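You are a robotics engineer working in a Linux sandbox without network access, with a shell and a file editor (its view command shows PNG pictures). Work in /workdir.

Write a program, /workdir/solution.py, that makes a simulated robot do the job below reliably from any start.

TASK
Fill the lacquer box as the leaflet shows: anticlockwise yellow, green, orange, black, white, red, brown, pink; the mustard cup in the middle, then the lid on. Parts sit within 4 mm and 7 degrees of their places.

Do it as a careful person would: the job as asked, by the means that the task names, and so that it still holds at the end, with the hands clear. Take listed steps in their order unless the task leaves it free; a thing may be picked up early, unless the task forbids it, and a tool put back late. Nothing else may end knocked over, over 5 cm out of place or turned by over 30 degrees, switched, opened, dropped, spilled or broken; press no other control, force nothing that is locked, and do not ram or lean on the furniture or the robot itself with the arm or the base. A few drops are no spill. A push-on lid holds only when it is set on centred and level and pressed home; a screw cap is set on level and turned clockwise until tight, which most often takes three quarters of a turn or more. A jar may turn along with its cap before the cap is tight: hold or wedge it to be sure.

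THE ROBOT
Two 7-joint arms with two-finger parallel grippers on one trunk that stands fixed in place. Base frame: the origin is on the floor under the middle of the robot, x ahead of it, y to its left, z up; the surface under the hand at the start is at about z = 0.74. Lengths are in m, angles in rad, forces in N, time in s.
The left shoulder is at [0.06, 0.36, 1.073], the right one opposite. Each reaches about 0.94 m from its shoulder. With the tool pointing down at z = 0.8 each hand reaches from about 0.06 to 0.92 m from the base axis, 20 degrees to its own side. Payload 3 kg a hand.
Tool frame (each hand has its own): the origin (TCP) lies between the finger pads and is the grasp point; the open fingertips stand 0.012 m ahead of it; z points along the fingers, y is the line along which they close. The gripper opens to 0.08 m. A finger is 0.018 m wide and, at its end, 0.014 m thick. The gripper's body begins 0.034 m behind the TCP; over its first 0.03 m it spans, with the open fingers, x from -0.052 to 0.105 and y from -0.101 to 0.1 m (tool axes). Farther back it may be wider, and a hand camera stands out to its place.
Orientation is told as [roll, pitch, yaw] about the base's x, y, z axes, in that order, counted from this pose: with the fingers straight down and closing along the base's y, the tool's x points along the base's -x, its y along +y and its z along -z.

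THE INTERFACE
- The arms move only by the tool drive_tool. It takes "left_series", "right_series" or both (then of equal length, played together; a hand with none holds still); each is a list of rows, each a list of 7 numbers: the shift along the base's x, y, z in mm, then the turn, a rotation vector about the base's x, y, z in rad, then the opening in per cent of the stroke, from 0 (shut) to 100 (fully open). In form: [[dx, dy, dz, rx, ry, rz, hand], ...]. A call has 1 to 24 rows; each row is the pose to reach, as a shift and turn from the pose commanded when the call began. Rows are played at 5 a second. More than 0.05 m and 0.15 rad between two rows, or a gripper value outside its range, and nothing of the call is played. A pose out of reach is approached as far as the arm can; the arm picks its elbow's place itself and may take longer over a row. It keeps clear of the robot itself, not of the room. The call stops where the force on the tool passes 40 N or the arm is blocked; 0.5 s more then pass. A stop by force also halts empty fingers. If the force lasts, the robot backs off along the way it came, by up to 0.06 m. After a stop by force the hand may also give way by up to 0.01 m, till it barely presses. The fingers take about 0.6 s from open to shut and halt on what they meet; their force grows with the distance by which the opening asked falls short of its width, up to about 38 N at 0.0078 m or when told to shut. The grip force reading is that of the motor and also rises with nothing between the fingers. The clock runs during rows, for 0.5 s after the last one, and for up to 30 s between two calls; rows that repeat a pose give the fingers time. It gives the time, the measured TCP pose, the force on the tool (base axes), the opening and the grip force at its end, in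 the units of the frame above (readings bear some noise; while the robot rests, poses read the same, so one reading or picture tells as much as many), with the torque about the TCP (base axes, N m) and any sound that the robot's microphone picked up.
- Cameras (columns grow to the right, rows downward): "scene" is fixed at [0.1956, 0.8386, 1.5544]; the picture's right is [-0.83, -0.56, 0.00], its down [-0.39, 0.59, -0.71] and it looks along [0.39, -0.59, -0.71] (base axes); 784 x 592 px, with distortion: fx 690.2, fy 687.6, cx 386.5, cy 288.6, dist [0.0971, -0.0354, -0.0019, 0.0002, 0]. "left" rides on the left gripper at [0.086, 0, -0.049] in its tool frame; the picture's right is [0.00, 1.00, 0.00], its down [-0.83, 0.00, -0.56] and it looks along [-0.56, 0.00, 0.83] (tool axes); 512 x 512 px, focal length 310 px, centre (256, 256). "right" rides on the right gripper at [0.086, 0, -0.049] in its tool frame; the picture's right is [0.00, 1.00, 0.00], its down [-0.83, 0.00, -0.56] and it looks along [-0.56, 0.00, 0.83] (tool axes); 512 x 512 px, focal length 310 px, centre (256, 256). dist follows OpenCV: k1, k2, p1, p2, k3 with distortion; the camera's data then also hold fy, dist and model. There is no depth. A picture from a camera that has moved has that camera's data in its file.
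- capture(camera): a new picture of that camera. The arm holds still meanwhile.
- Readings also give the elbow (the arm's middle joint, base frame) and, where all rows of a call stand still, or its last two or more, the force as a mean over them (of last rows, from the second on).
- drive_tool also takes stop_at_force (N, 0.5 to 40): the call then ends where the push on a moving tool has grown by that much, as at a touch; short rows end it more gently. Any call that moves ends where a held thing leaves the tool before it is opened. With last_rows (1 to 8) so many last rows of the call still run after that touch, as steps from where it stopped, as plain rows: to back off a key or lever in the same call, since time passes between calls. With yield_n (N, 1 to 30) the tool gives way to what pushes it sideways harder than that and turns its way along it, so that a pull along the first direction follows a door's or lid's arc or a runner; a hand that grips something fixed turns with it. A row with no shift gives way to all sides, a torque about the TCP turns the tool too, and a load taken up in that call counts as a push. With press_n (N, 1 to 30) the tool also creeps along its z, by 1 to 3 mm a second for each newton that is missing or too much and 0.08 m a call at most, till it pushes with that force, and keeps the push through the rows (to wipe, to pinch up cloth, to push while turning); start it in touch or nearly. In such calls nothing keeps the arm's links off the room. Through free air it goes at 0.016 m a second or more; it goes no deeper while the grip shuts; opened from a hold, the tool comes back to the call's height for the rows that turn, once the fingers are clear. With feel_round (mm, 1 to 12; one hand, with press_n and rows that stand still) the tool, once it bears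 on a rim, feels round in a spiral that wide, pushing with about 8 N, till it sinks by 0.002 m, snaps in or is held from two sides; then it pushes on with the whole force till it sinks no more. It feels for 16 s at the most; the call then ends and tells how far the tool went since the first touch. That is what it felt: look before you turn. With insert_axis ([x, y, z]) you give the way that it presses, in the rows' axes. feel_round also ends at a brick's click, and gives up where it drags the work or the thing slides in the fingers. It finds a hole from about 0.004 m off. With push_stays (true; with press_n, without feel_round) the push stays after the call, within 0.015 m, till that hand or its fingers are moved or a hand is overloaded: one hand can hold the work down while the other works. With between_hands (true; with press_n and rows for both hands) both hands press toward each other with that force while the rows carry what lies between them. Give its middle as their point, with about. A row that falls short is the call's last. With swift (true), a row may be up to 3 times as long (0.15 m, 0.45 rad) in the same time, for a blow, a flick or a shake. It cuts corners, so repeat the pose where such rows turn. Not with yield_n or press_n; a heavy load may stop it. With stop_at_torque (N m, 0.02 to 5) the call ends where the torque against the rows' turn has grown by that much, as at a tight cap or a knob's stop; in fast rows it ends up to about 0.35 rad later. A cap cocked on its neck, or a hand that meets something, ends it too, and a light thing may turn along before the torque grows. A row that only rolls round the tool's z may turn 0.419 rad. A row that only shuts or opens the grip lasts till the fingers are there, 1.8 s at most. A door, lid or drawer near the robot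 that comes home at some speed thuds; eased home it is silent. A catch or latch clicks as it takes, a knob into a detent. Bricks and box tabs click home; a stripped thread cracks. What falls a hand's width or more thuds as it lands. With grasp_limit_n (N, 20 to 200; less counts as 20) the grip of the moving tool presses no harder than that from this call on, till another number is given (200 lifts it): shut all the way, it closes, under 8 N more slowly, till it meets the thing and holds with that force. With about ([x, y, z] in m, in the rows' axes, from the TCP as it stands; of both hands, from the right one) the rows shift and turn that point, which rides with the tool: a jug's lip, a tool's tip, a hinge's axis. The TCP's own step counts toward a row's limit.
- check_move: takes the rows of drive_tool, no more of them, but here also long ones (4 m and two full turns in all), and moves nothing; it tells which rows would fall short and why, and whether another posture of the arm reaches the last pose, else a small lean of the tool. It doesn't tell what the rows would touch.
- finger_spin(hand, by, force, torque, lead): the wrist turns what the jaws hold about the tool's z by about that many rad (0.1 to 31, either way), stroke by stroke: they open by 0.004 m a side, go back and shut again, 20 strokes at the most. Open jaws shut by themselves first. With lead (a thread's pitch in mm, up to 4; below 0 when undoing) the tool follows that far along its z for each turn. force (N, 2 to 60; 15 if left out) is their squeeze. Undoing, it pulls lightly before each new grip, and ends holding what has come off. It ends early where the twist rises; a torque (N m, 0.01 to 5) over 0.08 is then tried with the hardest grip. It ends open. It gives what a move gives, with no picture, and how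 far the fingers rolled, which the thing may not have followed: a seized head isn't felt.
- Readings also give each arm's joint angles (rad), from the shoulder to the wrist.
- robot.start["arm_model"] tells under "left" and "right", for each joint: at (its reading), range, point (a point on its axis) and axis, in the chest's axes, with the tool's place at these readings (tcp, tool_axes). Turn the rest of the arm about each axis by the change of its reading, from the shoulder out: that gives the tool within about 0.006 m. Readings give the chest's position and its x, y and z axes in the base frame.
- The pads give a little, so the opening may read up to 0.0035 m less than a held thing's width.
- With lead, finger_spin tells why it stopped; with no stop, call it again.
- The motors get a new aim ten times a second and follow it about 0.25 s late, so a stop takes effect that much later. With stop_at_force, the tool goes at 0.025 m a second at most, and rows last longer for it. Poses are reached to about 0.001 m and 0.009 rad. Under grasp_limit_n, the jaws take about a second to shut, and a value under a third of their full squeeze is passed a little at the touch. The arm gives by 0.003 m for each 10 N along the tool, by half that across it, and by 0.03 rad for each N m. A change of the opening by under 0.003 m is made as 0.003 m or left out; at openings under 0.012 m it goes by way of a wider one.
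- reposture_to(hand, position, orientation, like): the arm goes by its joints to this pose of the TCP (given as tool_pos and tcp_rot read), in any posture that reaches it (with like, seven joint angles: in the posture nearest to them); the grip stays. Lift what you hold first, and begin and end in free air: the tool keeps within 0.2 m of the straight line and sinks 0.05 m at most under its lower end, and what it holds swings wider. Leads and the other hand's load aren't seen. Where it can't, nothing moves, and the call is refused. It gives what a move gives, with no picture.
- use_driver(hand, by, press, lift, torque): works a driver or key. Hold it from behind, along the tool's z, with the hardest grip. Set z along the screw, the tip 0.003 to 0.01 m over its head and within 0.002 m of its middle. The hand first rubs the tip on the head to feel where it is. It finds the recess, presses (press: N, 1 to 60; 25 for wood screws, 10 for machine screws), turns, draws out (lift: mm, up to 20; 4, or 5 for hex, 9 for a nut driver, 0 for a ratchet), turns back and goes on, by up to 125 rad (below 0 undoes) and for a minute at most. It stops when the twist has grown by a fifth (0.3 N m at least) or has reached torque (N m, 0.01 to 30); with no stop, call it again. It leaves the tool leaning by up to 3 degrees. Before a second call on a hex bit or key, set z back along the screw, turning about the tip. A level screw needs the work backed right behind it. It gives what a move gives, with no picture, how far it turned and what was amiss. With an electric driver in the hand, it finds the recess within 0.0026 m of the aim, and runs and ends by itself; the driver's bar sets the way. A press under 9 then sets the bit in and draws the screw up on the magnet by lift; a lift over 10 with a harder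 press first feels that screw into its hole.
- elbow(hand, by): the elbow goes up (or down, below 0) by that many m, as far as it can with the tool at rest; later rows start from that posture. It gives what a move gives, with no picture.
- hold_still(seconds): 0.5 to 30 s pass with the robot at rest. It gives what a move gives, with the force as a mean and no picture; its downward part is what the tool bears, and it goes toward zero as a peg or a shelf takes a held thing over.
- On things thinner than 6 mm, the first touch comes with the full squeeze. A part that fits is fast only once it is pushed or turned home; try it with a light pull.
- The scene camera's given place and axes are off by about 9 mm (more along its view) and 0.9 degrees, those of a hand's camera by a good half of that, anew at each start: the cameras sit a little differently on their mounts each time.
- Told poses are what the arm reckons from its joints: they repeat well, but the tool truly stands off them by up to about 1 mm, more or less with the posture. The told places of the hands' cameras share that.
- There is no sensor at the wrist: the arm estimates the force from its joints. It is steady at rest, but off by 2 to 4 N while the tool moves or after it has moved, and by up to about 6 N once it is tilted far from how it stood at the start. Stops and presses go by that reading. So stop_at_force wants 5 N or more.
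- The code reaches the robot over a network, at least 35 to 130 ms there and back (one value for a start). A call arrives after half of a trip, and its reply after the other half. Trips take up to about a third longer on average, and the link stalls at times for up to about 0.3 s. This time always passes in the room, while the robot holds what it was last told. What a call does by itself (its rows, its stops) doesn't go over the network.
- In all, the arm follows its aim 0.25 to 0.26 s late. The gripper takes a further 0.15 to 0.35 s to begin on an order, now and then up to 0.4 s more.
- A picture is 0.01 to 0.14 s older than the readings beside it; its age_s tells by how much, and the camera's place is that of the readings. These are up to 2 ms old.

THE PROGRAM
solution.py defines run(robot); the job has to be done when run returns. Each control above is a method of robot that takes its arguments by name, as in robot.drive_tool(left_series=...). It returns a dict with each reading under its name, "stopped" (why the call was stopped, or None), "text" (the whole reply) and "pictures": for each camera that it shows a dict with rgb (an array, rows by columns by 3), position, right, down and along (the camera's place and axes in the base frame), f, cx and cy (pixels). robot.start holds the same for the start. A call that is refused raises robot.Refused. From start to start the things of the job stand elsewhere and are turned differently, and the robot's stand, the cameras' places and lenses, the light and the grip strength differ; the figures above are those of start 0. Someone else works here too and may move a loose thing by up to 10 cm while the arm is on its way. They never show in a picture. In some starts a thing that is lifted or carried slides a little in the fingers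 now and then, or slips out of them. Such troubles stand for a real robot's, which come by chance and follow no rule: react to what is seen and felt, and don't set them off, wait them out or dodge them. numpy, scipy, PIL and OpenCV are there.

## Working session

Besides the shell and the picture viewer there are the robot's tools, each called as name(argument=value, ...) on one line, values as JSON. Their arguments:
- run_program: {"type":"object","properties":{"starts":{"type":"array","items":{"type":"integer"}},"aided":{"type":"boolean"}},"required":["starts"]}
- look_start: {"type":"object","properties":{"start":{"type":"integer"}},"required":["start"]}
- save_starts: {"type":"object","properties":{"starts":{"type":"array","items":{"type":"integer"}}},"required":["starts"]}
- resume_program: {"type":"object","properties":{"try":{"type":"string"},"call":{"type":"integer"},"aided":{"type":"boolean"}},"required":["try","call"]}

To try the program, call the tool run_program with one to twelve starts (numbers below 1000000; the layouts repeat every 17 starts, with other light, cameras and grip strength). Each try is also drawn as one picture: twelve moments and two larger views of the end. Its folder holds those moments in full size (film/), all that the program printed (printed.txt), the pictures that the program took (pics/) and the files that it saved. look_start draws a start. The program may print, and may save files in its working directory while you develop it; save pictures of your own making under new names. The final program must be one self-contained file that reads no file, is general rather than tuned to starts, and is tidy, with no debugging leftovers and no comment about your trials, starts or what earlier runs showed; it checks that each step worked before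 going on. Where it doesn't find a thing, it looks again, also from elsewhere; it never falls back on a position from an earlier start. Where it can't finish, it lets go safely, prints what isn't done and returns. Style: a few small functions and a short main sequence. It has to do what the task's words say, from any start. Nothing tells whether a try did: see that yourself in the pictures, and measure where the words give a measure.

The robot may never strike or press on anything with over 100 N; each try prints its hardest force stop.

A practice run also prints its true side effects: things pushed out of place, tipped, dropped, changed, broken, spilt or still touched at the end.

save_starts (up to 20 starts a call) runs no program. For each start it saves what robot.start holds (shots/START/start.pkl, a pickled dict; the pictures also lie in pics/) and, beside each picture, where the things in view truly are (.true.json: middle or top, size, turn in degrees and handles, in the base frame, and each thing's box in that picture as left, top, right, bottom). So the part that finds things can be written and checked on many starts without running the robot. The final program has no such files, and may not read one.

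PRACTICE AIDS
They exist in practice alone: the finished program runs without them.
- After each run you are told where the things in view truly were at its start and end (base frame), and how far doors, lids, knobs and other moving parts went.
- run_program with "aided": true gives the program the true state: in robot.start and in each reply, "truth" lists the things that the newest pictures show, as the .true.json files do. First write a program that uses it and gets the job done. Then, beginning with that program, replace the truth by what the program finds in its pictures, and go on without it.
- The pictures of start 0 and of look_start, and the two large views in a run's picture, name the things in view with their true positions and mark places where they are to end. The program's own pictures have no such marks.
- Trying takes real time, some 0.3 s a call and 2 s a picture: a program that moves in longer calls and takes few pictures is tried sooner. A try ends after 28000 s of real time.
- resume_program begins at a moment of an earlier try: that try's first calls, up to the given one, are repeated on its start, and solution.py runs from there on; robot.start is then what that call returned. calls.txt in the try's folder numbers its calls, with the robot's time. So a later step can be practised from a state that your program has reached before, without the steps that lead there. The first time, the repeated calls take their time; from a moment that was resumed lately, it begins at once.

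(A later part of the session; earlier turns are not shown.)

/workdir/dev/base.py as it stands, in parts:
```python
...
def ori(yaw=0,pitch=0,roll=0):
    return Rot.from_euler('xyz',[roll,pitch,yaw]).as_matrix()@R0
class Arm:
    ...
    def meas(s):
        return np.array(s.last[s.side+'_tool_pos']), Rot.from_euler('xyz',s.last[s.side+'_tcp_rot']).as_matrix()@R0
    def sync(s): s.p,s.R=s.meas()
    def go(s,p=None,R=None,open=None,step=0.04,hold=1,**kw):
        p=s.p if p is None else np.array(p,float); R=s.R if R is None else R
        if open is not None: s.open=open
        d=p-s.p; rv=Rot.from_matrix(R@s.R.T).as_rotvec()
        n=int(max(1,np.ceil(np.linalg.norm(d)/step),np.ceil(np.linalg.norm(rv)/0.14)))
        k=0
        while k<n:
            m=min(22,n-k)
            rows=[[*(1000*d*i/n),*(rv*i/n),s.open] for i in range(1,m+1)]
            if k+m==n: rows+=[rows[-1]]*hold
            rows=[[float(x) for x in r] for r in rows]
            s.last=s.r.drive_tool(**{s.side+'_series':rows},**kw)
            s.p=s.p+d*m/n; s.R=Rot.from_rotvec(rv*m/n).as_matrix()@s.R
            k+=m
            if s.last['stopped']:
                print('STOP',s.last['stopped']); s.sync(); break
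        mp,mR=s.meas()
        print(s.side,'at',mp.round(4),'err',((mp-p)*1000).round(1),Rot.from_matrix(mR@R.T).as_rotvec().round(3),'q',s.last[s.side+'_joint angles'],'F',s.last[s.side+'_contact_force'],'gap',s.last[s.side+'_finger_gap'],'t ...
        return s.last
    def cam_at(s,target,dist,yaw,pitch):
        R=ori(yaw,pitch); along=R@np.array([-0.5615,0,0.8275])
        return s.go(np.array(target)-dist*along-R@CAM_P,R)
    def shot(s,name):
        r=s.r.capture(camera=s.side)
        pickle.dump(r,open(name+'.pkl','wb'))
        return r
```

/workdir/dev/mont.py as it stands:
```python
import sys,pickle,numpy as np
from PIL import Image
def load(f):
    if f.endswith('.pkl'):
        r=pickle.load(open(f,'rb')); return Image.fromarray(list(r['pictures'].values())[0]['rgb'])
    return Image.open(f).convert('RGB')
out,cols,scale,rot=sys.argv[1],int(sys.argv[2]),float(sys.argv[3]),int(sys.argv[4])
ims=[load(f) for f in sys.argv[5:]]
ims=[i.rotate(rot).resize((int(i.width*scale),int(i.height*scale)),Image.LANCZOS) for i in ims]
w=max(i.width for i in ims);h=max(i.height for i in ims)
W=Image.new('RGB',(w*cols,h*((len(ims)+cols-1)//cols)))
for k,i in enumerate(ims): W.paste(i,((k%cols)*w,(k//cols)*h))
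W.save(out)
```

View /workdir/pics/a.png

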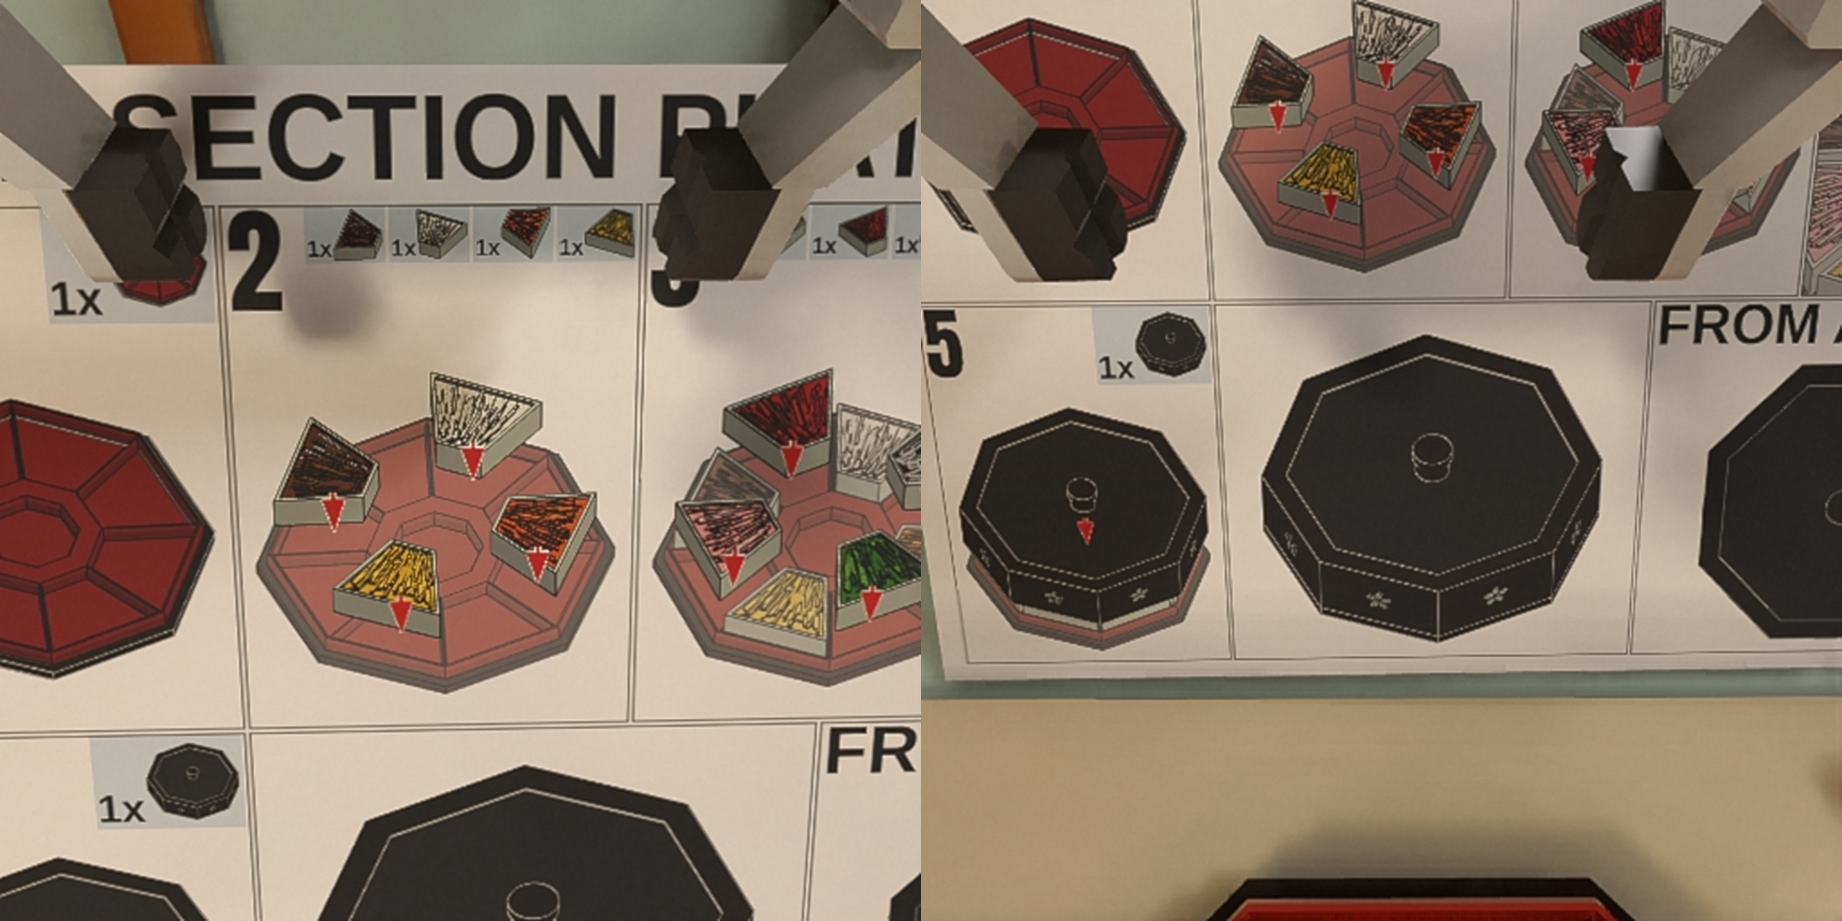

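View /workdir/pics/b.png

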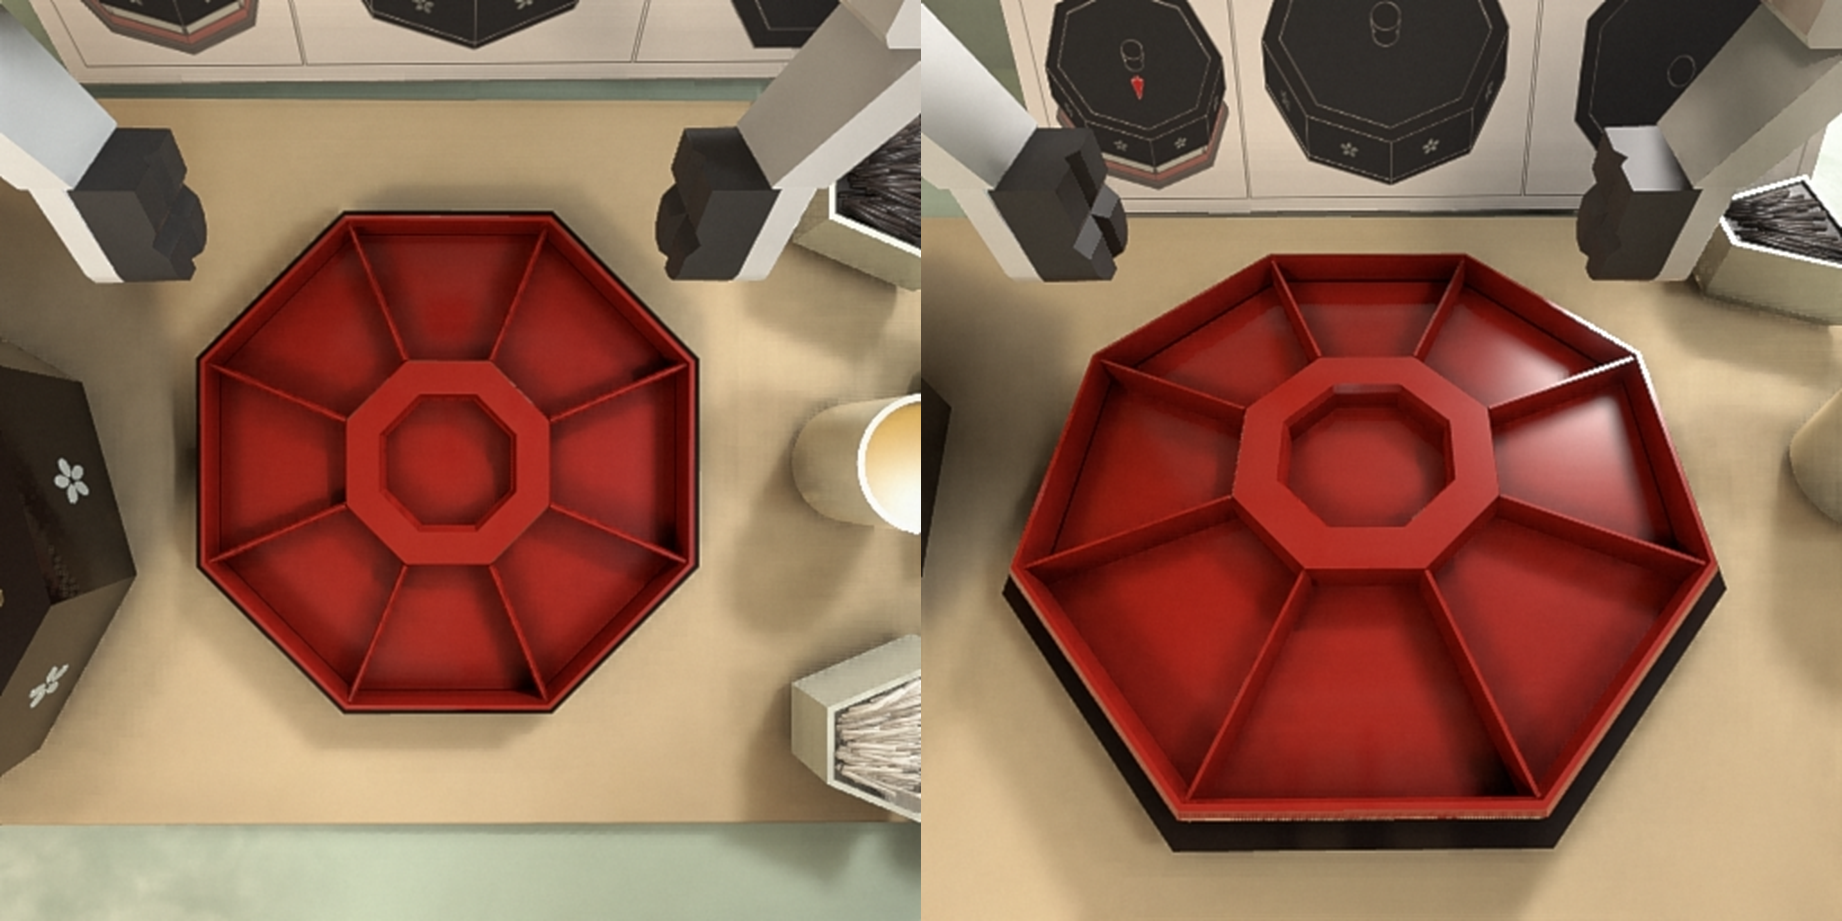

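View /workdir/pics/c.png

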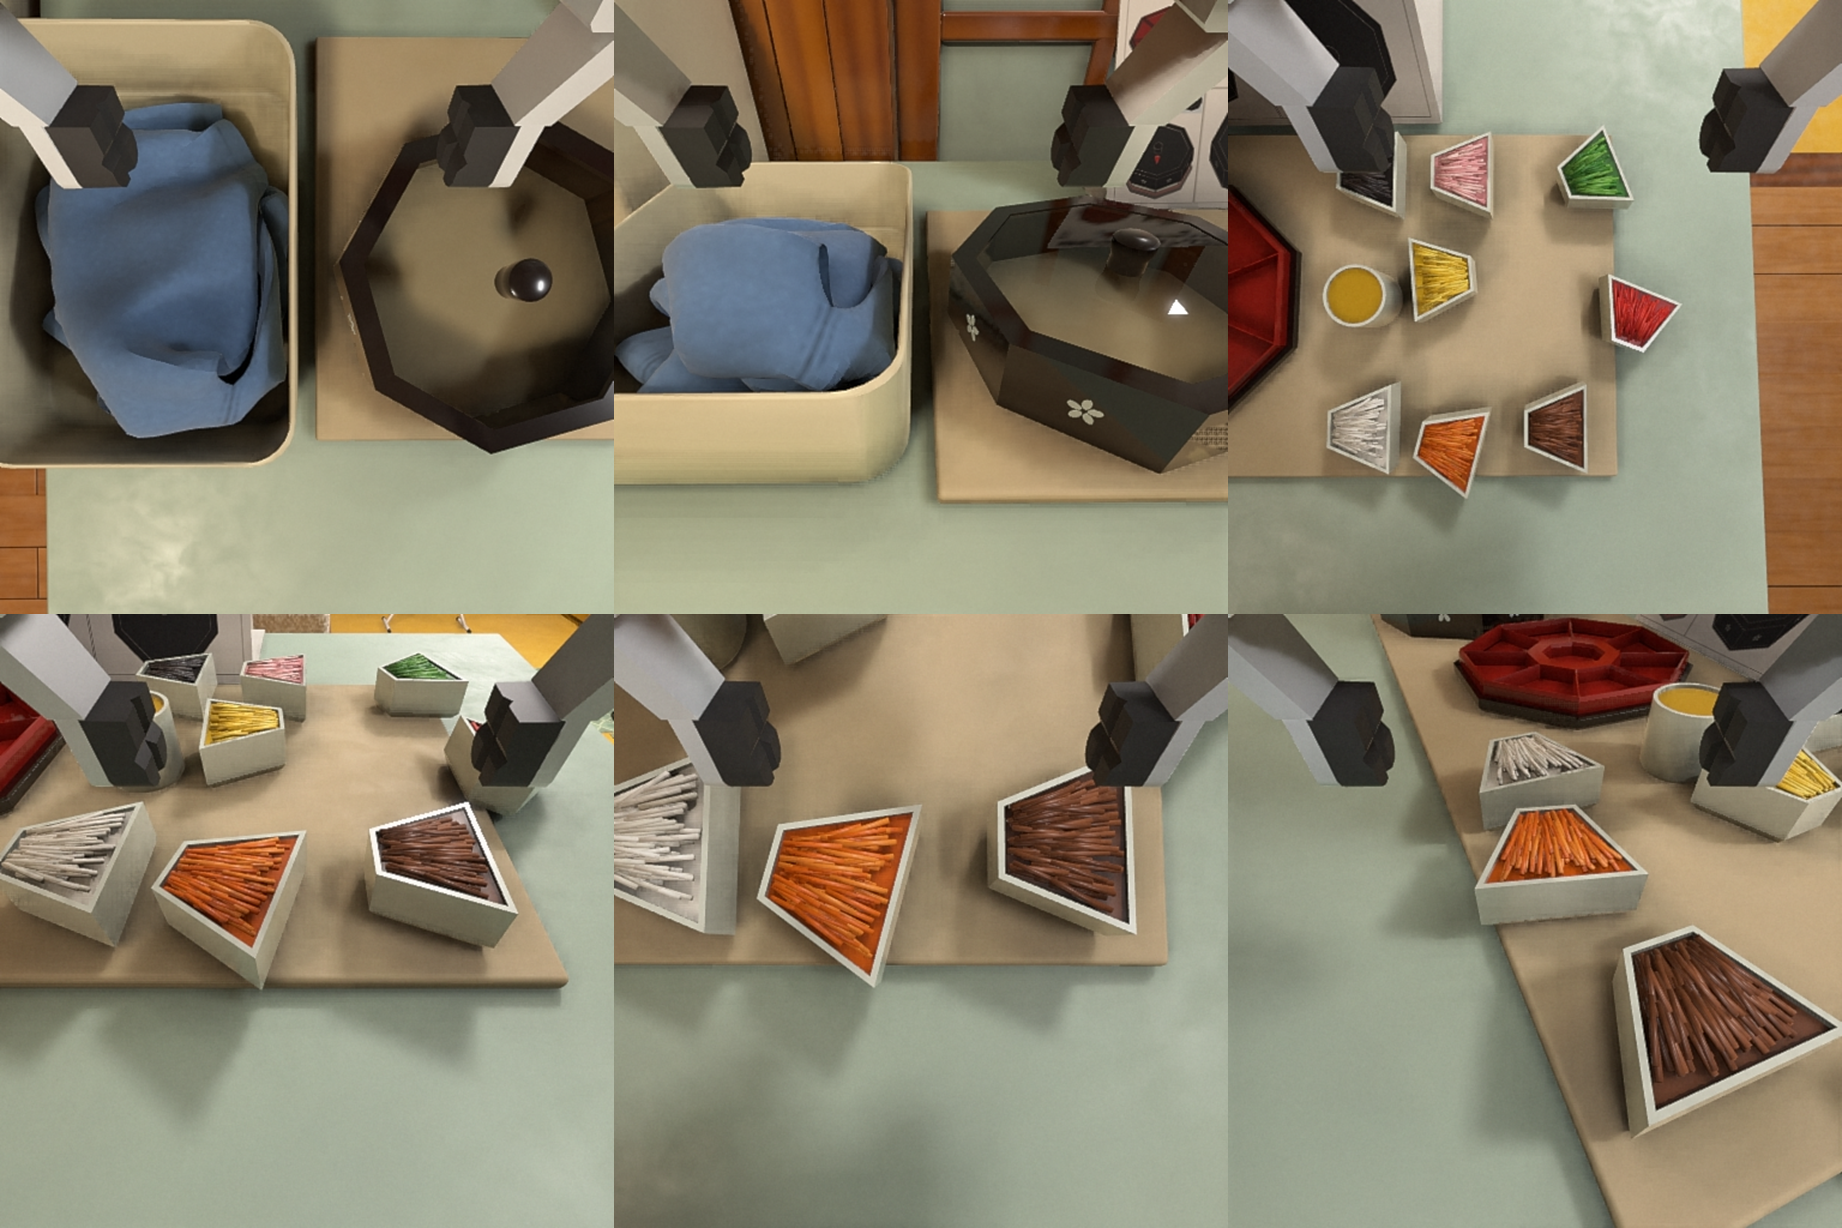

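```bash
cd /workdir; cat > dev/reach.py <<'EOF'
import json,numpy as np,pickle
from scipy.spatial.transform import Rotation as Rot
st=pickle.load(open('shots/0/start.pkl','rb'))
for side in ('left','right'):
    m=st['arm_model'][side]; P=np.array(m['point']); 
    print(np.linalg.norm(P[3]-P[0]),np.linalg.norm(P[4]-P[3]),np.linalg.norm(P[6]-P[5]),np.linalg.norm(P[6]-m['tcp']), P[5][2]-m['tcp'][2])
S={'L':np.array([0.06,0.36,1.073]),'R':np.array([0.06,-0.36,1.073])}
def wd(p,z,s):
    d=s-(p-0.207*z); ax=d@z; pe=np.linalg.norm(d-ax*z); return np.hypot(ax,pe-0.088)
for s in range(17):
    T=json.load(open(f'shots/{s}/pics/000_scene.true.json'))['things']
    out=[]
    for t in T:
        if 'dish' in t['name'] or 'cup' in t['name']:
            p=np.array(t['centre'])+[0,0,0.012]; y=np.radians(t['yaw'])
            d0={k:wd(p,np.array([0,0,-1.]),v) for k,v in S.items()}
            if min(d0.values())>0.708:
                res=[]
                for nm,ax in (('par',np.array([np.cos(y),np.sin(y),0])),('slant',np.array([-np.sin(y),np.cos(y),0]))):
                    best=None
                    for lean in range(0,56,2):
                        for k,v in S.items():
                            for sg in (1,-1):
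                                z=sg*ax*np.sin(np.radians(lean))+[0,0,-np.cos(np.radians(lean))]
                                if wd(p-sg*ax*0.006,z,v)<=0.713 and best is None: best=(k,lean)
                    res.append((nm,best))
                print(s,t['name'],t['centre'][:2],t['yaw'],t['tilt'],{k:round(v,3) for k,v in d0.items()},res)
EOF
python3 dev/reach.py
```

```text
0.3265636385147618 0.3927035650462064 0.13855298625435686 0.1 0.20700000000000002
0.32655197136137454 0.3928010437868005 0.13857950786461903 0.09999999999999999 0.207
0 shrimp dish [0.772, 0.003] 0.0 0 {'L': np.float64(0.714), 'R': np.float64(0.717)} [('par', ('L', 0)), ('slant', ('L', 0))]
1 cucumber dish [0.856, -0.203] -115.0 0 {'L': np.float64(0.892), 'R': np.float64(0.729)} [('par', ('R', 8)), ('slant', ('R', 6))]
1 mushroom dish [0.822, -0.01] 0.0 0 {'L': np.float64(0.764), 'R': np.float64(0.756)} [('par', ('R', 14)), ('slant', None)]
1 shrimp dish [0.822, -0.097] 0.0 0 {'L': np.float64(0.806), 'R': np.float64(0.724)} [('par', ('R', 2)), ('slant', ('R', 10))]
2 cucumber dish [0.854, -0.121] -147.0 0 {'L': np.float64(0.845), 'R': np.float64(0.747)} [('par', ('R', 10)), ('slant', None)]
2 mushroom dish [0.805, 0.083] -10.0 0 {'L': np.float64(0.713), 'R': np.float64(0.784)} [('par', ('L', 0)), ('slant', ('L', 0))]
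2 shrimp dish [0.851, -0.012] 107.0 0 {'L': np.float64(0.791), 'R': np.float64(0.781)} [('par', None), ('slant', ('R', 22))]
3 cucumber dish [0.838, -0.207] -70.0 14 {'L': np.float64(0.88), 'R': np.float64(0.711)} [('par', ('R', 0)), ('slant', ('R', 0))]
3 shrimp dish [0.801, -0.051] 165.0 0 {'L': np.float64(0.765), 'R': np.float64(0.72)} [('par', ('R', 2)), ('slant', ('R', 2))]
4 cucumber dish [0.86, -0.156] 180.0 17 {'L': np.float64(0.869), 'R': np.float64(0.743)} [('par', ('R', 8)), ('slant', None)]
4 mushroom dish [0.847, 0.11] 25.0 0 {'L': np.float64(0.743), 'R': np.float64(0.834)} [('par', ('L', 12)), ('slant', ('L', 14))]
4 shrimp dish [0.872, 0.003] 0.0 0 {'L': np.float64(0.804), 'R': np.float64(0.806)} [('par', ('L', 42)), ('slant', None)]
5 shrimp dish [0.837, -0.153] -164.0 15 {'L': np.float64(0.848), 'R': np.float64(0.722)} [('par', ('R', 2)), ('slant', None)]
6 cucumber dish [0.885, -0.148] -162.0 19 {'L': np.float64(0.886), 'R': np.float64(0.769)} [('par', ('R', 18)), ('slant', None)]
6 mushroom dish [0.822, 0.09] 0.0 0 {'L': np.float64(0.726), 'R': np.float64(0.802)} [('par', ('L', 4)), ('slant', ('L', 12))]
6 shrimp dish [0.822, 0.003] 0.0 0 {'L': np.float64(0.759), 'R': np.float64(0.761)} [('par', ('L', 16)), ('slant', None)]
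11 cucumber dish [0.857, -0.152] -5.0 18 {'L': np.float64(0.864), 'R': np.float64(0.741)} [('par', ('R', 8)), ('slant', None)]
11 shrimp dish [0.806, 0.004] -40.0 0 {'L': np.float64(0.744), 'R': np.float64(0.748)} [('par', ('L', 10)), ('slant', ('R', 12))]
12 cucumber dish [0.834, -0.167] 154.0 0 {'L': np.float64(0.853), 'R': np.float64(0.715)} [('par', ('R', 0)), ('slant', ('R', 0))]
12 mushroom dish [0.822, 0.04] 0.0 0 {'L': np.float64(0.744), 'R': np.float64(0.778)} [('par', ('L', 10)), ('slant', ('L', 34))]
12 shrimp dish [0.822, -0.047] 0.0 0 {'L': np.float64(0.781), 'R': np.float64(0.741)} [('par', ('R', 8)), ('slant', ('R', 30))]
13 cucumber dish [0.827, -0.066] -102.0 0 {'L': np.float64(0.794), 'R': np.float64(0.739)} [('par', ('R', 14)), ('slant', ('R', 8))]
15 cucumber dish [0.822, -0.084] 0.0 0 {'L': np.float64(0.799), 'R': np.float64(0.728)} [('par', ('R', 4)), ('slant', ('R', 14))]
15 mushroom dish [0.822, 0.09] 0.0 0 {'L': np.float64(0.726), 'R': np.float64(0.802)} [('par', ('L', 4)), ('slant', ('L', 12))]
15 shrimp dish [0.822, 0.003] 0.0 0 {'L': np.float64(0.759), 'R': np.float64(0.761)} [('par', ('L', 16)), ('slant', None)]
16 cucumber dish [0.822, -0.134] 0.0 0 {'L': np.float64(0.825), 'R': np.float64(0.713)} [('par', ('R', 0)), ('slant', ('R', 0))]
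16 mushroom dish [0.822, 0.04] 0.0 0 {'L': np.float64(0.744), 'R': np.float64(0.778)} [('par', ('L', 10)), ('slant', ('L', 34))]
16 shrimp dish [0.822, -0.047] 0.0 0 {'L': np.float64(0.781), 'R': np.float64(0.741)} [('par', ('R', 8)), ('slant', ('R', 30))]
```

View /workdir/runs/003_start0/film.png

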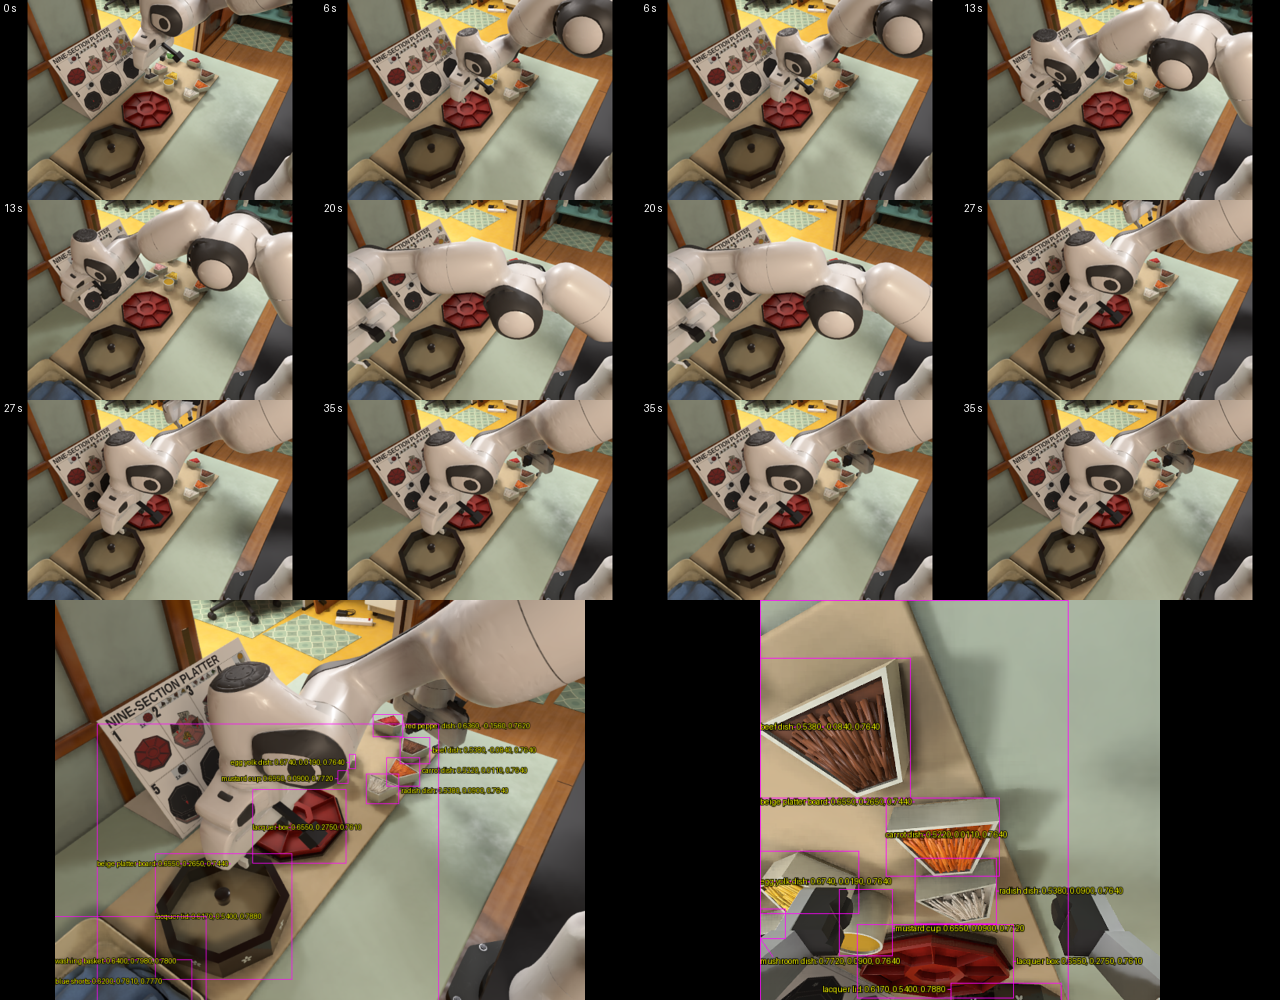

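```bash
cd /workdir; python3 - <<'EOF'
s=open('dev/base.py').read()
s=s.replace("""        mp,mR=s.meas()
""","""        mp,mR=s.meas()
        if np.linalg.norm(mp-p)>0.003: print('SHORT',s.last['text'][:300],'...',s.last['text'][-500:]); s.sync()
""").replace("""        pickle.dump(r,open(name+'.pkl','wb'))""","""        r['state']={k:v for k,v in s.last.items() if k not in('pictures','truth')}; r['side']=s.side
        pickle.dump(r,open(name+'.pkl','wb'))""")
open('dev/base.py','w').write(s)
EOF
cat dev/base.py > solution.py; cat >> solution.py <<'EOF'
def run(robot):
    T={t['name']:t for t in robot.start['truth']}
    L=Arm(robot,'left'); R=Arm(robot,'right')
    R.go([0.45,-0.45,1.05])
    box=np.array(T['lacquer box']['centre']); lid=np.array(T['lacquer lid']['centre'])
    k=0
    for dist,yaw,pitch in [(0.3,0,0.3),(0.22,0,0.596),(0.2,0,0),(0.2,0.8,0),(0.2,1.57,0.0),(0.24,1.57,0.45),(0.2,-0.8,0),(0.2,-1.57,0.0),(0.24,-1.57,0.45),(0.22,-2.4,0.1),(0.2,-3.1,0.1)]:
        R_=ori(yaw,pitch)
        if k==6: L.go(L.p+[0,0,0.03],ori(0.3,0))
        L.cam_at(box,dist,yaw,pitch); L.shot('box%02d'%k); k+=1
    L.go([0.6,box[1],0.95],ori(-1.5)); L.go([0.5,box[1],0.95],ori())
    L.cam_at(box+[-0.1,0,0],0.2,0,-0.45); L.shot('box_low')
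    L.go(L.p+[0,0,0.02],ori())
    L.go([box[0]-0.1,box[1]+0.04,0.81],ori()); L.shot('box_close')
    L.go([box[0]+0.02,box[1]+0.0,0.80],ori()); L.shot('box_close2')
    L.go([0.5,box[1],0.95],ori())
    for k,(dist,yaw,pitch) in enumerate([(0.28,0,0.596),(0.24,0,0),(0.24,1.2,0.2),(0.24,-1.2,0.2)]):
        L.cam_at(lid,dist,yaw,pitch); L.shot('lid%d'%k)
    L.go(lid+[0,0,0.07],ori()); L.shot('lid_close')
    L.go([0.42,0.2,0.95],ori())
    L.go([0.42,0.2,0.85],ori())
    for o in (100,70,35,0):
        L.go(open=o,hold=4); L.shot('fing%d'%o)
    pickle.dump(robot.capture(camera='scene'),open('scene0.pkl','wb'))
    L.go([0.42,0.2,0.85],ori(0.9),open=100)
    pickle.dump(robot.capture(camera='scene'),open('scene1.pkl','wb'))
    L.go([0.42,0.2,0.85],ori(-0.6),open=100)
    pickle.dump(robot.capture(camera='scene'),open('scene2.pkl','wb'))
    # look at the left gripper with the right camera
    L.go([0.5,0.1,0.9],ori(0),open=100)
    R.go([0.5,-0.17,0.98],ori(1.57,-0.75)); R.shot('other0')
    L.go([0.5,0.1,0.9],ori(-1.57),open=100); R.shot('other1')
    L.go([0.5,0.1,0.9],ori(0),open=100)
    R.go([0.45,-0.3,1.0],ori()); L.go([0.45,0.45,1.0],ori())
    d=np.array(T['egg yolk dish']['centre'])
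    for k,(dist,yaw,pitch) in enumerate([(0.3,0,0.3),(0.2,0,0.5),(0.18,0,0),(0.18,0.8,0),(0.2,1.57,0.2),(0.2,2.6,0.1),(0.2,1.2,0.1),(0.2,-0.3,0.1),(0.2,-1.3,0.2)]):
        R.cam_at(d,dist,yaw,pitch); R.shot('dish%d'%k)
EOF
```

```text
(no output)
```

run_program(starts=[0,12,7], aided=true)

```text
start 0: the program ran to its end; ended at 115 s after 85 calls; force stops 0; side effects: none; picture: runs/004_start0/film.png
truly, at the start (base frame, m): egg yolk dish middle [0.674, 0.019, 0.764], turned -174.0 degrees; cucumber dish middle [0.771, -0.118, 0.764], turned 21.0 degrees; carrot dish middle [0.522, 0.011, 0.764], turned -14.0 degrees; mushroom dish middle [0.772, 0.09, 0.764], turned 0.0 degrees; radish dish middle [0.538, 0.09, 0.764], turned 0.0 degrees; red pepper dish middle [0.636, -0.156, 0.762], turned 70.0 degrees; beef dish middle [0.538, -0.084, 0.764], turned 0.0 degrees; shrimp dish middle [0.772, 0.003, 0.764], turned 0.0 degrees; mustard cup middle [0.655, 0.09, 0.772], turned -90.0 degrees; lacquer lid middle [0.617, 0.54, 0.788], turned -74.0 degrees; lacquer box middle [0.655, 0.275, 0.761], turned -90.0 degrees; beige platter board middle [0.655, 0.265, 0.744], turned -90.0 degrees; platter leaflet middle [0.932, 0.241, 0.873], turned -89.0 degrees
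truly, at the end (base frame, m): egg yolk dish middle [0.674, 0.019, 0.764], turned -174.0 degrees; cucumber dish middle [0.771, -0.118, 0.764], turned 21.0 degrees; carrot dish middle [0.522, 0.011, 0.764], turned -14.0 degrees; mushroom dish middle [0.772, 0.09, 0.764], turned 0.0 degrees; radish dish middle [0.538, 0.09, 0.764], turned 0.0 degrees; red pepper dish middle [0.636, -0.156, 0.762], turned 70.0 degrees; beef dish middle [0.538, -0.084, 0.764], turned 0.0 degrees; shrimp dish middle [0.772, 0.003, 0.764], turned 0.0 degrees; mustard cup middle [0.655, 0.09, 0.772], turned -90.0 degrees; lacquer lid middle [0.617, 0.54, 0.788], turned -74.0 degrees; beige platter board middle [0.655, 0.265, 0.744], turned -90.0 degrees; lacquer box middle [0.655, 0.275, 0.761], turned -90.0 degrees; platter leaflet middle [0.932, 0.241, 0.873], turned -89.0 degrees; blue shorts middle [0.62, 0.791, 0.777], its own corners (two of the hem, then the upper outer ends) [[0.609, 0.746, 0.745], [0.739, 0.755, 0.745], [0.738, 0.859, 0.75], [0.59, 0.885, 0.746]], the middle of its top edge [0.695, 0.812, 0.745], 18% lying open
truly, parts that move: hall end sliding door slides from 660 (shut) to 0 (open) mm: 0 at the start, 0 to 0 on the way, 0 at the end
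9 t 91.1 []
left at [0.4493 0.4501 1.0001] err [-0.7  0.1  0.1] [-0.002  0.    -0.002] q [-1.279, -0.665, 1.033, 2.599, 0.667, 1.035, -0.74] F [-0.5, 1.7, -0.5] gap 0.0797 t 93.9 []
right at [0.654  0.0199 0.9786] err [-0.1  0.9 -0.1] [0. 0. 0.] q [0.414, 0.792, 0.183, 1.1, 0.03, 1.515, 0.555] F [1.8, -0.6, -2.2] gap 0.0799 t 96.8 []
SHORT time: 98.1
left_tool_pos: [0.4493, 0.4504, 1.0001]
left_tcp_rot: [0.0, 0.0, -0.002]
left_contact_force: [0.1, 0.6, 0.2]
left_torque: [-0.03, 0.13, 0.08]
left_finger_gap: 0.0797
left_grasp_force: 0.0
left_joint angles: [-1.279, -0.665, 1.033, 2.601, 0.665, 1.035, -0.738]
left_elbow: [0.081, 0.1851, 1 ... .0, -0.8, -1.4]
right_torque: [0.22, 0.28, 0.1]
right_finger_gap: 0.0799
right_grasp_force: 0.0
right_joint angles: [0.45, 1.255, 0.171, 0.398, 0.037, 1.843, 0.538]
right_elbow: [0.3469, -0.2061, 1.0939]
right hand out of reach, approached as far as the arm can: row 2 (row 2: the arm is stretched; short by 0.017 m and 0.035 rad)
right joints allow a turn about the tool's z of: [1.571, -4.189]
chest position: [0.0001, 0.0002, 1.0731]
chest axes: [[1.0, 0.0, 0.0], [0.0, 1.0, 0.0], [0.0, 0.0, 1.0]]
right at [0.6811 0.0191 0.926 ] err [-25.7   0.1  47.2] [-0.003 -0.1   -0.001] q [0.45, 1.255, 0.171, 0.398, 0.037, 1.843, 0.538] F [2.0, -0.8, -1.4] gap 0.0799 t 98.1 []
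right at [0.6588 0.0186 0.8647] err [-0.1 -0.4  0.8] [ 0.002  0.009 -0.   ] q [0.471, 0.737, 0.112, 1.527, -0.087, 0.89, 0.611] F [0.6, -0.9, -1.2] gap 0.0799 t 100.0 []
right at [0.6637 0.0084 0.8642] err [0.2 0.2 0.2] [-0.002  0.005  0.001] q [0.346, 0.747, 0.25, 1.531, -0.216, 0.897, -0.134] F [2.2, -0.2, 0.0] gap 0.0799 t 102.1 []
right at [0.6741 0.0164 0.8838] err [0.1 0.  0.4] [-0.004  0.003  0.003] q [0.379, 0.841, 0.302, 1.299, -0.424, 1.182, -0.784] F [0.9, -1.1, -2.0] gap 0.0799 t 104.2 []
right at [0.6866 0.0112 0.8829] err [ 0.1 -0.3  0.4] [-0.006 -0.     0.005] q [0.18, 0.815, 0.49, 1.447, -0.546, 0.969, -1.763] F [2.0, 0.1, -1.1] gap 0.0799 t 106.7 []
right at [0.6686 0.005  0.8832] err [-0.1 -0.5  0.7] [-0.001  0.006  0.   ] q [0.346, 0.777, 0.276, 1.414, -0.286, 1.077, -0.497] F [2.2, 0.3, -1.1] gap 0.0799 t 109.6 []
right at [0.6599 0.0227 0.8832] err [-0.2 -0.6  0.7] [0.004 0.002 0.003] q [0.489, 0.75, 0.08, 1.433, 0.03, 1.025, 0.829] F [1.6, -0.8, -0.1] gap 0.0799 t 112.7 []
right at [0.673  0.0214 0.8846] err [-0.3 -0.1  1.2] [ 0.004 -0.003  0.   ] q [0.548, 0.721, -0.035, 1.511, 0.284, 0.876, 1.644] F [0.8, -1.1, -0.2] gap 0.0799 t 115.2 []

start 12: the program ran to its end; ended at 117 s after 85 calls; force stops 0; side effects: none; picture: runs/004_start12/film.png
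truly, at the start (base frame, m): egg yolk dish middle [0.705, -0.047, 0.764], turned 0.0 degrees; cucumber dish middle [0.834, -0.167, 0.764], turned 154.0 degrees; carrot dish middle [0.588, -0.047, 0.764], turned 0.0 degrees; mushroom dish middle [0.822, 0.04, 0.764], turned 0.0 degrees; radish dish middle [0.588, 0.04, 0.764], turned 0.0 degrees; red pepper dish middle [0.705, -0.134, 0.764], turned 0.0 degrees; beef dish middle [0.509, -0.132, 0.759], turned 98.0 degrees; shrimp dish middle [0.822, -0.047, 0.764], turned 0.0 degrees; mustard cup middle [0.679, 0.043, 0.772], turned 64.0 degrees; lacquer lid middle [0.705, 0.49, 0.788], turned -90.0 degrees; lacquer box middle [0.705, 0.225, 0.761], turned -90.0 degrees; beige platter board middle [0.705, 0.215, 0.744], turned -90.0 degrees; platter leaflet middle [0.978, 0.215, 0.873], turned -90.0 degrees
truly, at the end (base frame, m): egg yolk dish middle [0.705, -0.047, 0.764], turned 0.0 degrees; cucumber dish middle [0.834, -0.167, 0.764], turned 154.0 degrees; carrot dish middle [0.588, -0.047, 0.764], turned 0.0 degrees; mushroom dish middle [0.822, 0.04, 0.764], turned 0.0 degrees; radish dish middle [0.588, 0.04, 0.764], turned 0.0 degrees; red pepper dish middle [0.705, -0.134, 0.764], turned 0.0 degrees; beef dish middle [0.509, -0.132, 0.759], turned 98.0 degrees; shrimp dish middle [0.822, -0.047, 0.764], turned 0.0 degrees; mustard cup middle [0.679, 0.043, 0.772], turned 64.0 degrees; lacquer lid middle [0.705, 0.49, 0.788], turned -90.0 degrees; beige platter board middle [0.705, 0.215, 0.744], turned -90.0 degrees; lacquer box middle [0.705, 0.225, 0.761], turned -90.0 degrees; platter leaflet middle [0.978, 0.215, 0.873], turned -90.0 degrees; blue shorts middle [0.67, 0.741, 0.777], its own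 corners (two of the hem, then the upper outer ends) [[0.659, 0.696, 0.745], [0.789, 0.705, 0.745], [0.788, 0.809, 0.75], [0.64, 0.835, 0.746]], the middle of its top edge [0.745, 0.762, 0.745], 18% lying open; washing basket middle [0.69, 0.748, 0.78], turned 0.0 degrees
truly, parts that move: hall end sliding door slides from 660 (shut) to 0 (open) mm: 0 at the start, 0 to 0 on the way, 0 at the end
97 0.4499 1.0006] err [-0.3 -0.1  0.6] [-0.004 -0.     0.002] q [-0.56, -0.372, 0.337, 2.637, 0.162, 0.864, -0.351] F [-0.9, -0.7, 1.4] gap 0.0796 t 95.0 []
right at [ 0.6849 -0.0462  0.9778] err [-0.2  0.8 -0.9] [0. 0. 0.] q [0.321, 0.778, 0.175, 1.121, 0.01, 1.522, 0.461] F [1.3, -2.4, 0.7] gap 0.0799 t 97.9 []
SHORT time: 99.3
left_tool_pos: [0.4496, 0.4498, 1.0005]
left_tcp_rot: [-0.004, 0.0, 0.004]
left_contact_force: [0.2, -0.5, 0.8]
left_torque: [0.04, -0.05, -0.06]
left_finger_gap: 0.0796
left_grasp_force: 0.0
left_joint angles: [-0.56, -0.372, 0.337, 2.639, 0.162, 0.864, -0.349]
left_elbow: [0.0389, 0.313 ... 0.6]
right_torque: [0.11, -0.04, 0.26]
right_finger_gap: 0.0799
right_grasp_force: 0.1
right_joint angles: [0.358, 1.25, 0.169, 0.401, 0.009, 1.862, 0.447]
right_elbow: [0.36, -0.2327, 1.096]
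right hand out of reach, approached as far as the arm can: row 2 (row 2: the arm is stretched; short by 0.017 m and 0.035 rad)
right joints allow a turn about the tool's z of: [1.571, -4.189]
chest position: [-0.0, 0.0002, 1.0728]
chest axes: [[1.0, 0.0, -0.0001], [0.0, 1.0, -0.0001], [0.0001, 0.0001, 1.0]]
right at [ 0.7117 -0.0468  0.9266] err [-26.1   0.2  47.8] [-0.    -0.095 -0.003] q [0.358, 1.25, 0.169, 0.401, 0.009, 1.862, 0.447] F [-0.2, -0.6, 0.6] gap 0.0799 t 99.3 []
right at [ 0.69   -0.0473  0.8637] err [ 0.1 -0.3 -0.2] [0.    0.    0.007] q [0.363, 0.721, 0.119, 1.56, -0.103, 0.867, 0.511] F [0.1, -1.1, 0.4] gap 0.0799 t 101.2 []
right at [ 0.6944 -0.0579  0.8638] err [-0.1 -0.1 -0.1] [-0.003 -0.003  0.003] q [0.234, 0.731, 0.257, 1.562, -0.227, 0.874, -0.23] F [-0.7, -0.3, 0.5] gap 0.0799 t 103.4 []
right at [ 0.7048 -0.0495  0.8831] err [-0.2  0.1 -0.3] [-0.001  0.004  0.002] q [0.265, 0.813, 0.307, 1.354, -0.438, 1.14, -0.867] F [-0.3, -1.9, -0.6] gap 0.0799 t 105.5 []
right at [ 0.7181 -0.0547  0.8823] err [ 0.6 -0.2 -0.2] [-0.001 -0.001  0.006] q [0.063, 0.803, 0.501, 1.478, -0.55, 0.941, -1.857] F [-1.5, 0.6, -0.8] gap 0.0799 t 108.1 []
right at [ 0.7001 -0.0605  0.8823] err [ 0.4  0.  -0.2] [0. 0. 0.] q [0.237, 0.759, 0.279, 1.449, -0.298, 1.047, -0.588] F [1.4, -0.8, 1.4] gap 0.0799 t 111.0 []
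right at [ 0.6912 -0.043   0.8822] err [ 0.1 -0.3 -0.3] [-0.002 -0.001  0.005] q [0.391, 0.738, 0.079, 1.456, 0.014, 1.021, 0.738] F [0.4, 0.1, -0.5] gap 0.0799 t 114.2 []
right at [ 0.7046 -0.0446  0.8835] err [ 0.3 -0.1  0.1] [-0.004  0.002  0.006] q [0.443, 0.721, -0.031, 1.504, 0.276, 0.909, 1.546] F [0.9, 0.6, -0.1] gap 0.0799 t 116.7 []

start 7: the program ran to its end; ended at 109 s after 85 calls; force stops 0; side effects: none; picture: runs/004_start7/film.png
truly, at the start (base frame, m): egg yolk dish middle [0.668, -0.161, 0.764], turned 88.0 degrees; cucumber dish middle [0.751, -0.266, 0.764], turned 125.0 degrees; carrot dish middle [0.538, -0.147, 0.764], turned 0.0 degrees; mushroom dish middle [0.772, -0.06, 0.764], turned 0.0 degrees; radish dish middle [0.488, -0.043, 0.764], turned 61.0 degrees; red pepper dish middle [0.662, -0.267, 0.764], turned 85.0 degrees; beef dish middle [0.538, -0.234, 0.764], turned 0.0 degrees; shrimp dish middle [0.772, -0.147, 0.764], turned 0.0 degrees; mustard cup middle [0.627, -0.062, 0.772], turned -27.0 degrees; lacquer lid middle [0.655, 0.39, 0.788], turned -90.0 degrees; lacquer box middle [0.655, 0.125, 0.761], turned -90.0 degrees; beige platter board middle [0.655, 0.115, 0.744], turned -90.0 degrees; platter leaflet middle [0.928, 0.115, 0.873], turned -90.0 degrees
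truly, at the end (base frame, m): egg yolk dish middle [0.668, -0.161, 0.764], turned 88.0 degrees; cucumber dish middle [0.751, -0.266, 0.764], turned 125.0 degrees; carrot dish middle [0.538, -0.147, 0.764], turned 0.0 degrees; mushroom dish middle [0.772, -0.06, 0.764], turned 0.0 degrees; radish dish middle [0.488, -0.043, 0.764], turned 61.0 degrees; red pepper dish middle [0.662, -0.267, 0.764], turned 85.0 degrees; beef dish middle [0.538, -0.234, 0.764], turned 0.0 degrees; shrimp dish middle [0.772, -0.147, 0.764], turned 0.0 degrees; mustard cup middle [0.627, -0.062, 0.772], turned -27.0 degrees; lacquer lid middle [0.655, 0.39, 0.788], turned -90.0 degrees; beige platter board middle [0.655, 0.115, 0.744], turned -90.0 degrees; lacquer box middle [0.655, 0.125, 0.761], turned -90.0 degrees; blue shorts middle [0.62, 0.641, 0.777], its own corners (two of the hem, then the upper outer ends) [[0.609, 0.596, 0.745], [0.739, 0.605, 0.745], [0.738, 0.709, 0.75], [0.59, 0.735, 0.746]], the middle of its top edge [0.695, 0.662, 0.745], 18% lying open; washing basket middle [0.64, 0.648, 0.78], turned 0.0 degrees; platter leaflet middle [0.928, 0.115, 0.873], turned -90.0 degrees
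truly, parts that move: hall end sliding door slides from 660 (shut) to 0 (open) mm: 0 at the start, 0 to 0 on the way, 0 at the end
8 0.8998] err [ 0.1 -0.2 -0.2] [ 0.001 -0.002 -0.004] q [0.11, 0.18, 0.419, 2.356, -0.129, 0.625, 0.623] F [-0.5, -0.5, -0.2] gap 0.08 t 72.8 []
right at [ 0.4998 -0.1697  0.9804] err [-0.2  0.3  0.4] [ 0.002 -0.001 -0.002] q [0.789, -0.098, -0.559, 2.501, 1.019, 0.826, -2.1] F [0.2, 0.7, 0.3] gap 0.08 t 76.1 []
left at [0.4999 0.1001 0.8997] err [-0.1  0.1 -0.3] [ 0.002 -0.002 -0.   ] q [-0.115, 0.204, 0.639, 2.354, -0.211, 0.632, -0.887] F [0.3, -1.6, -1.4] gap 0.08 t 79.3 []
left at [0.4998 0.1    0.9   ] err [-0.2  0.   0. ] [-0.002 -0.002 -0.   ] q [0.089, 0.178, 0.436, 2.36, -0.129, 0.621, 0.625] F [-1.6, -1.0, -0.2] gap 0.08 t 82.5 []
right at [ 0.45   -0.2999  0.9998] err [ 0.   0.1 -0.2] [0.002 0.    0.   ] q [0.119, -0.368, 0.035, 2.656, 0.019, 0.853, 0.138] F [0.1, 0.7, 0.8] gap 0.08 t 85.9 []
left at [0.45   0.4503 0.9996] err [ 0.   0.3 -0.4] [-0.002 -0.002 -0.002] q [-0.241, -0.351, 0.012, 2.642, 0.009, 0.846, -0.236] F [-0.5, -2.4, 0.2] gap 0.08 t 88.8 []
right at [ 0.648  -0.1605  0.9785] err [-0.1  0.5 -0.2] [-0.002 -0.     0.001] q [0.204, 0.482, 0.117, 1.599, 0.037, 1.349, 0.302] F [0.9, 1.3, 0.5] gap 0.08 t 90.9 []
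right at [ 0.7007 -0.1608  0.8781] err [-0.1  0.2 -0.7] [-0.     0.001  0.004] q [0.199, 0.956, 0.108, 1.054, 0.045, 1.616, 0.271] F [1.3, -0.1, 0.6] gap 0.08 t 92.4 []
right at [ 0.6533 -0.1606  0.8645] err [0.4 0.4 0.6] [-0.003 -0.002 -0.002] q [0.262, 0.508, 0.066, 1.927, -0.054, 0.709, 0.361] F [1.5, -0.1, -0.5] gap 0.08 t 94.0 []
right at [ 0.6576 -0.1717  0.8642] err [0.1 0.1 0.2] [-0.001  0.001  0.005] q [0.108, 0.52, 0.208, 1.92, -0.159, 0.719, -0.396] F [1.4, 1.1, 1.2] gap 0.08 t 96.0 []
right at [ 0.6686 -0.1632  0.8835] err [0.6 0.4 0.1] [ 0.001 -0.002 -0.001] q [0.122, 0.555, 0.258, 1.791, -0.408, 0.922, -0.955] F [0.8, 1.2, 0.4] gap 0.08 t 98.0 []
right at [ 0.6811 -0.1686  0.8823] err [ 0.6 -0.1 -0.2] [-0.002  0.    -0.001] q [-0.115, 0.569, 0.461, 1.861, -0.476, 0.749, -1.974] F [-0.2, 0.4, 0.8] gap 0.08 t 100.5 []
right at [ 0.6633 -0.1738  0.8829] err [0.6 0.7 0.4] [ 0.003  0.002 -0.001] q [0.096, 0.527, 0.239, 1.838, -0.255, 0.871, -0.719] F [0.9, -0.7, 1.0] gap 0.08 t 103.3 []
right at [ 0.655  -0.1567  0.8828] err [0.9 0.  0.3] [-0.001 -0.004  0.   ] q [0.271, 0.513, 0.051, 1.841, 0.04, 0.867, 0.588] F [0.2, -0.1, 0.6] gap 0.08 t 106.3 []
right at [ 0.6675 -0.1584  0.8833] err [ 0.2  0.1 -0.1] [-0.004  0.003 -0.001] q [0.328, 0.513, -0.049, 1.857, 0.312, 0.796, 1.367] F [0.2, 0.2, 1.2] gap 0.08 t 108.7 []
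```

```bash
cd /workdir; cd runs/004_start0;  python3 ../../dev/mont.py ../../pics/a.png 2 1.8 180 box_low.pkl box_close.pkl box_close2.pkl lid0.pkl;  python3 ../../dev/mont.py ../../pics/b.png 3 1.2 180 other0.pkl other1.pkl lid1.pkl fing70.pkl fing0.pkl lid_close.pkl; grep -c SHORT ../004*/printed.txt
```

```text
../004_start0/printed.txt:1
../004_start12/printed.txt:3
../004_start7/printed.txt:0
```

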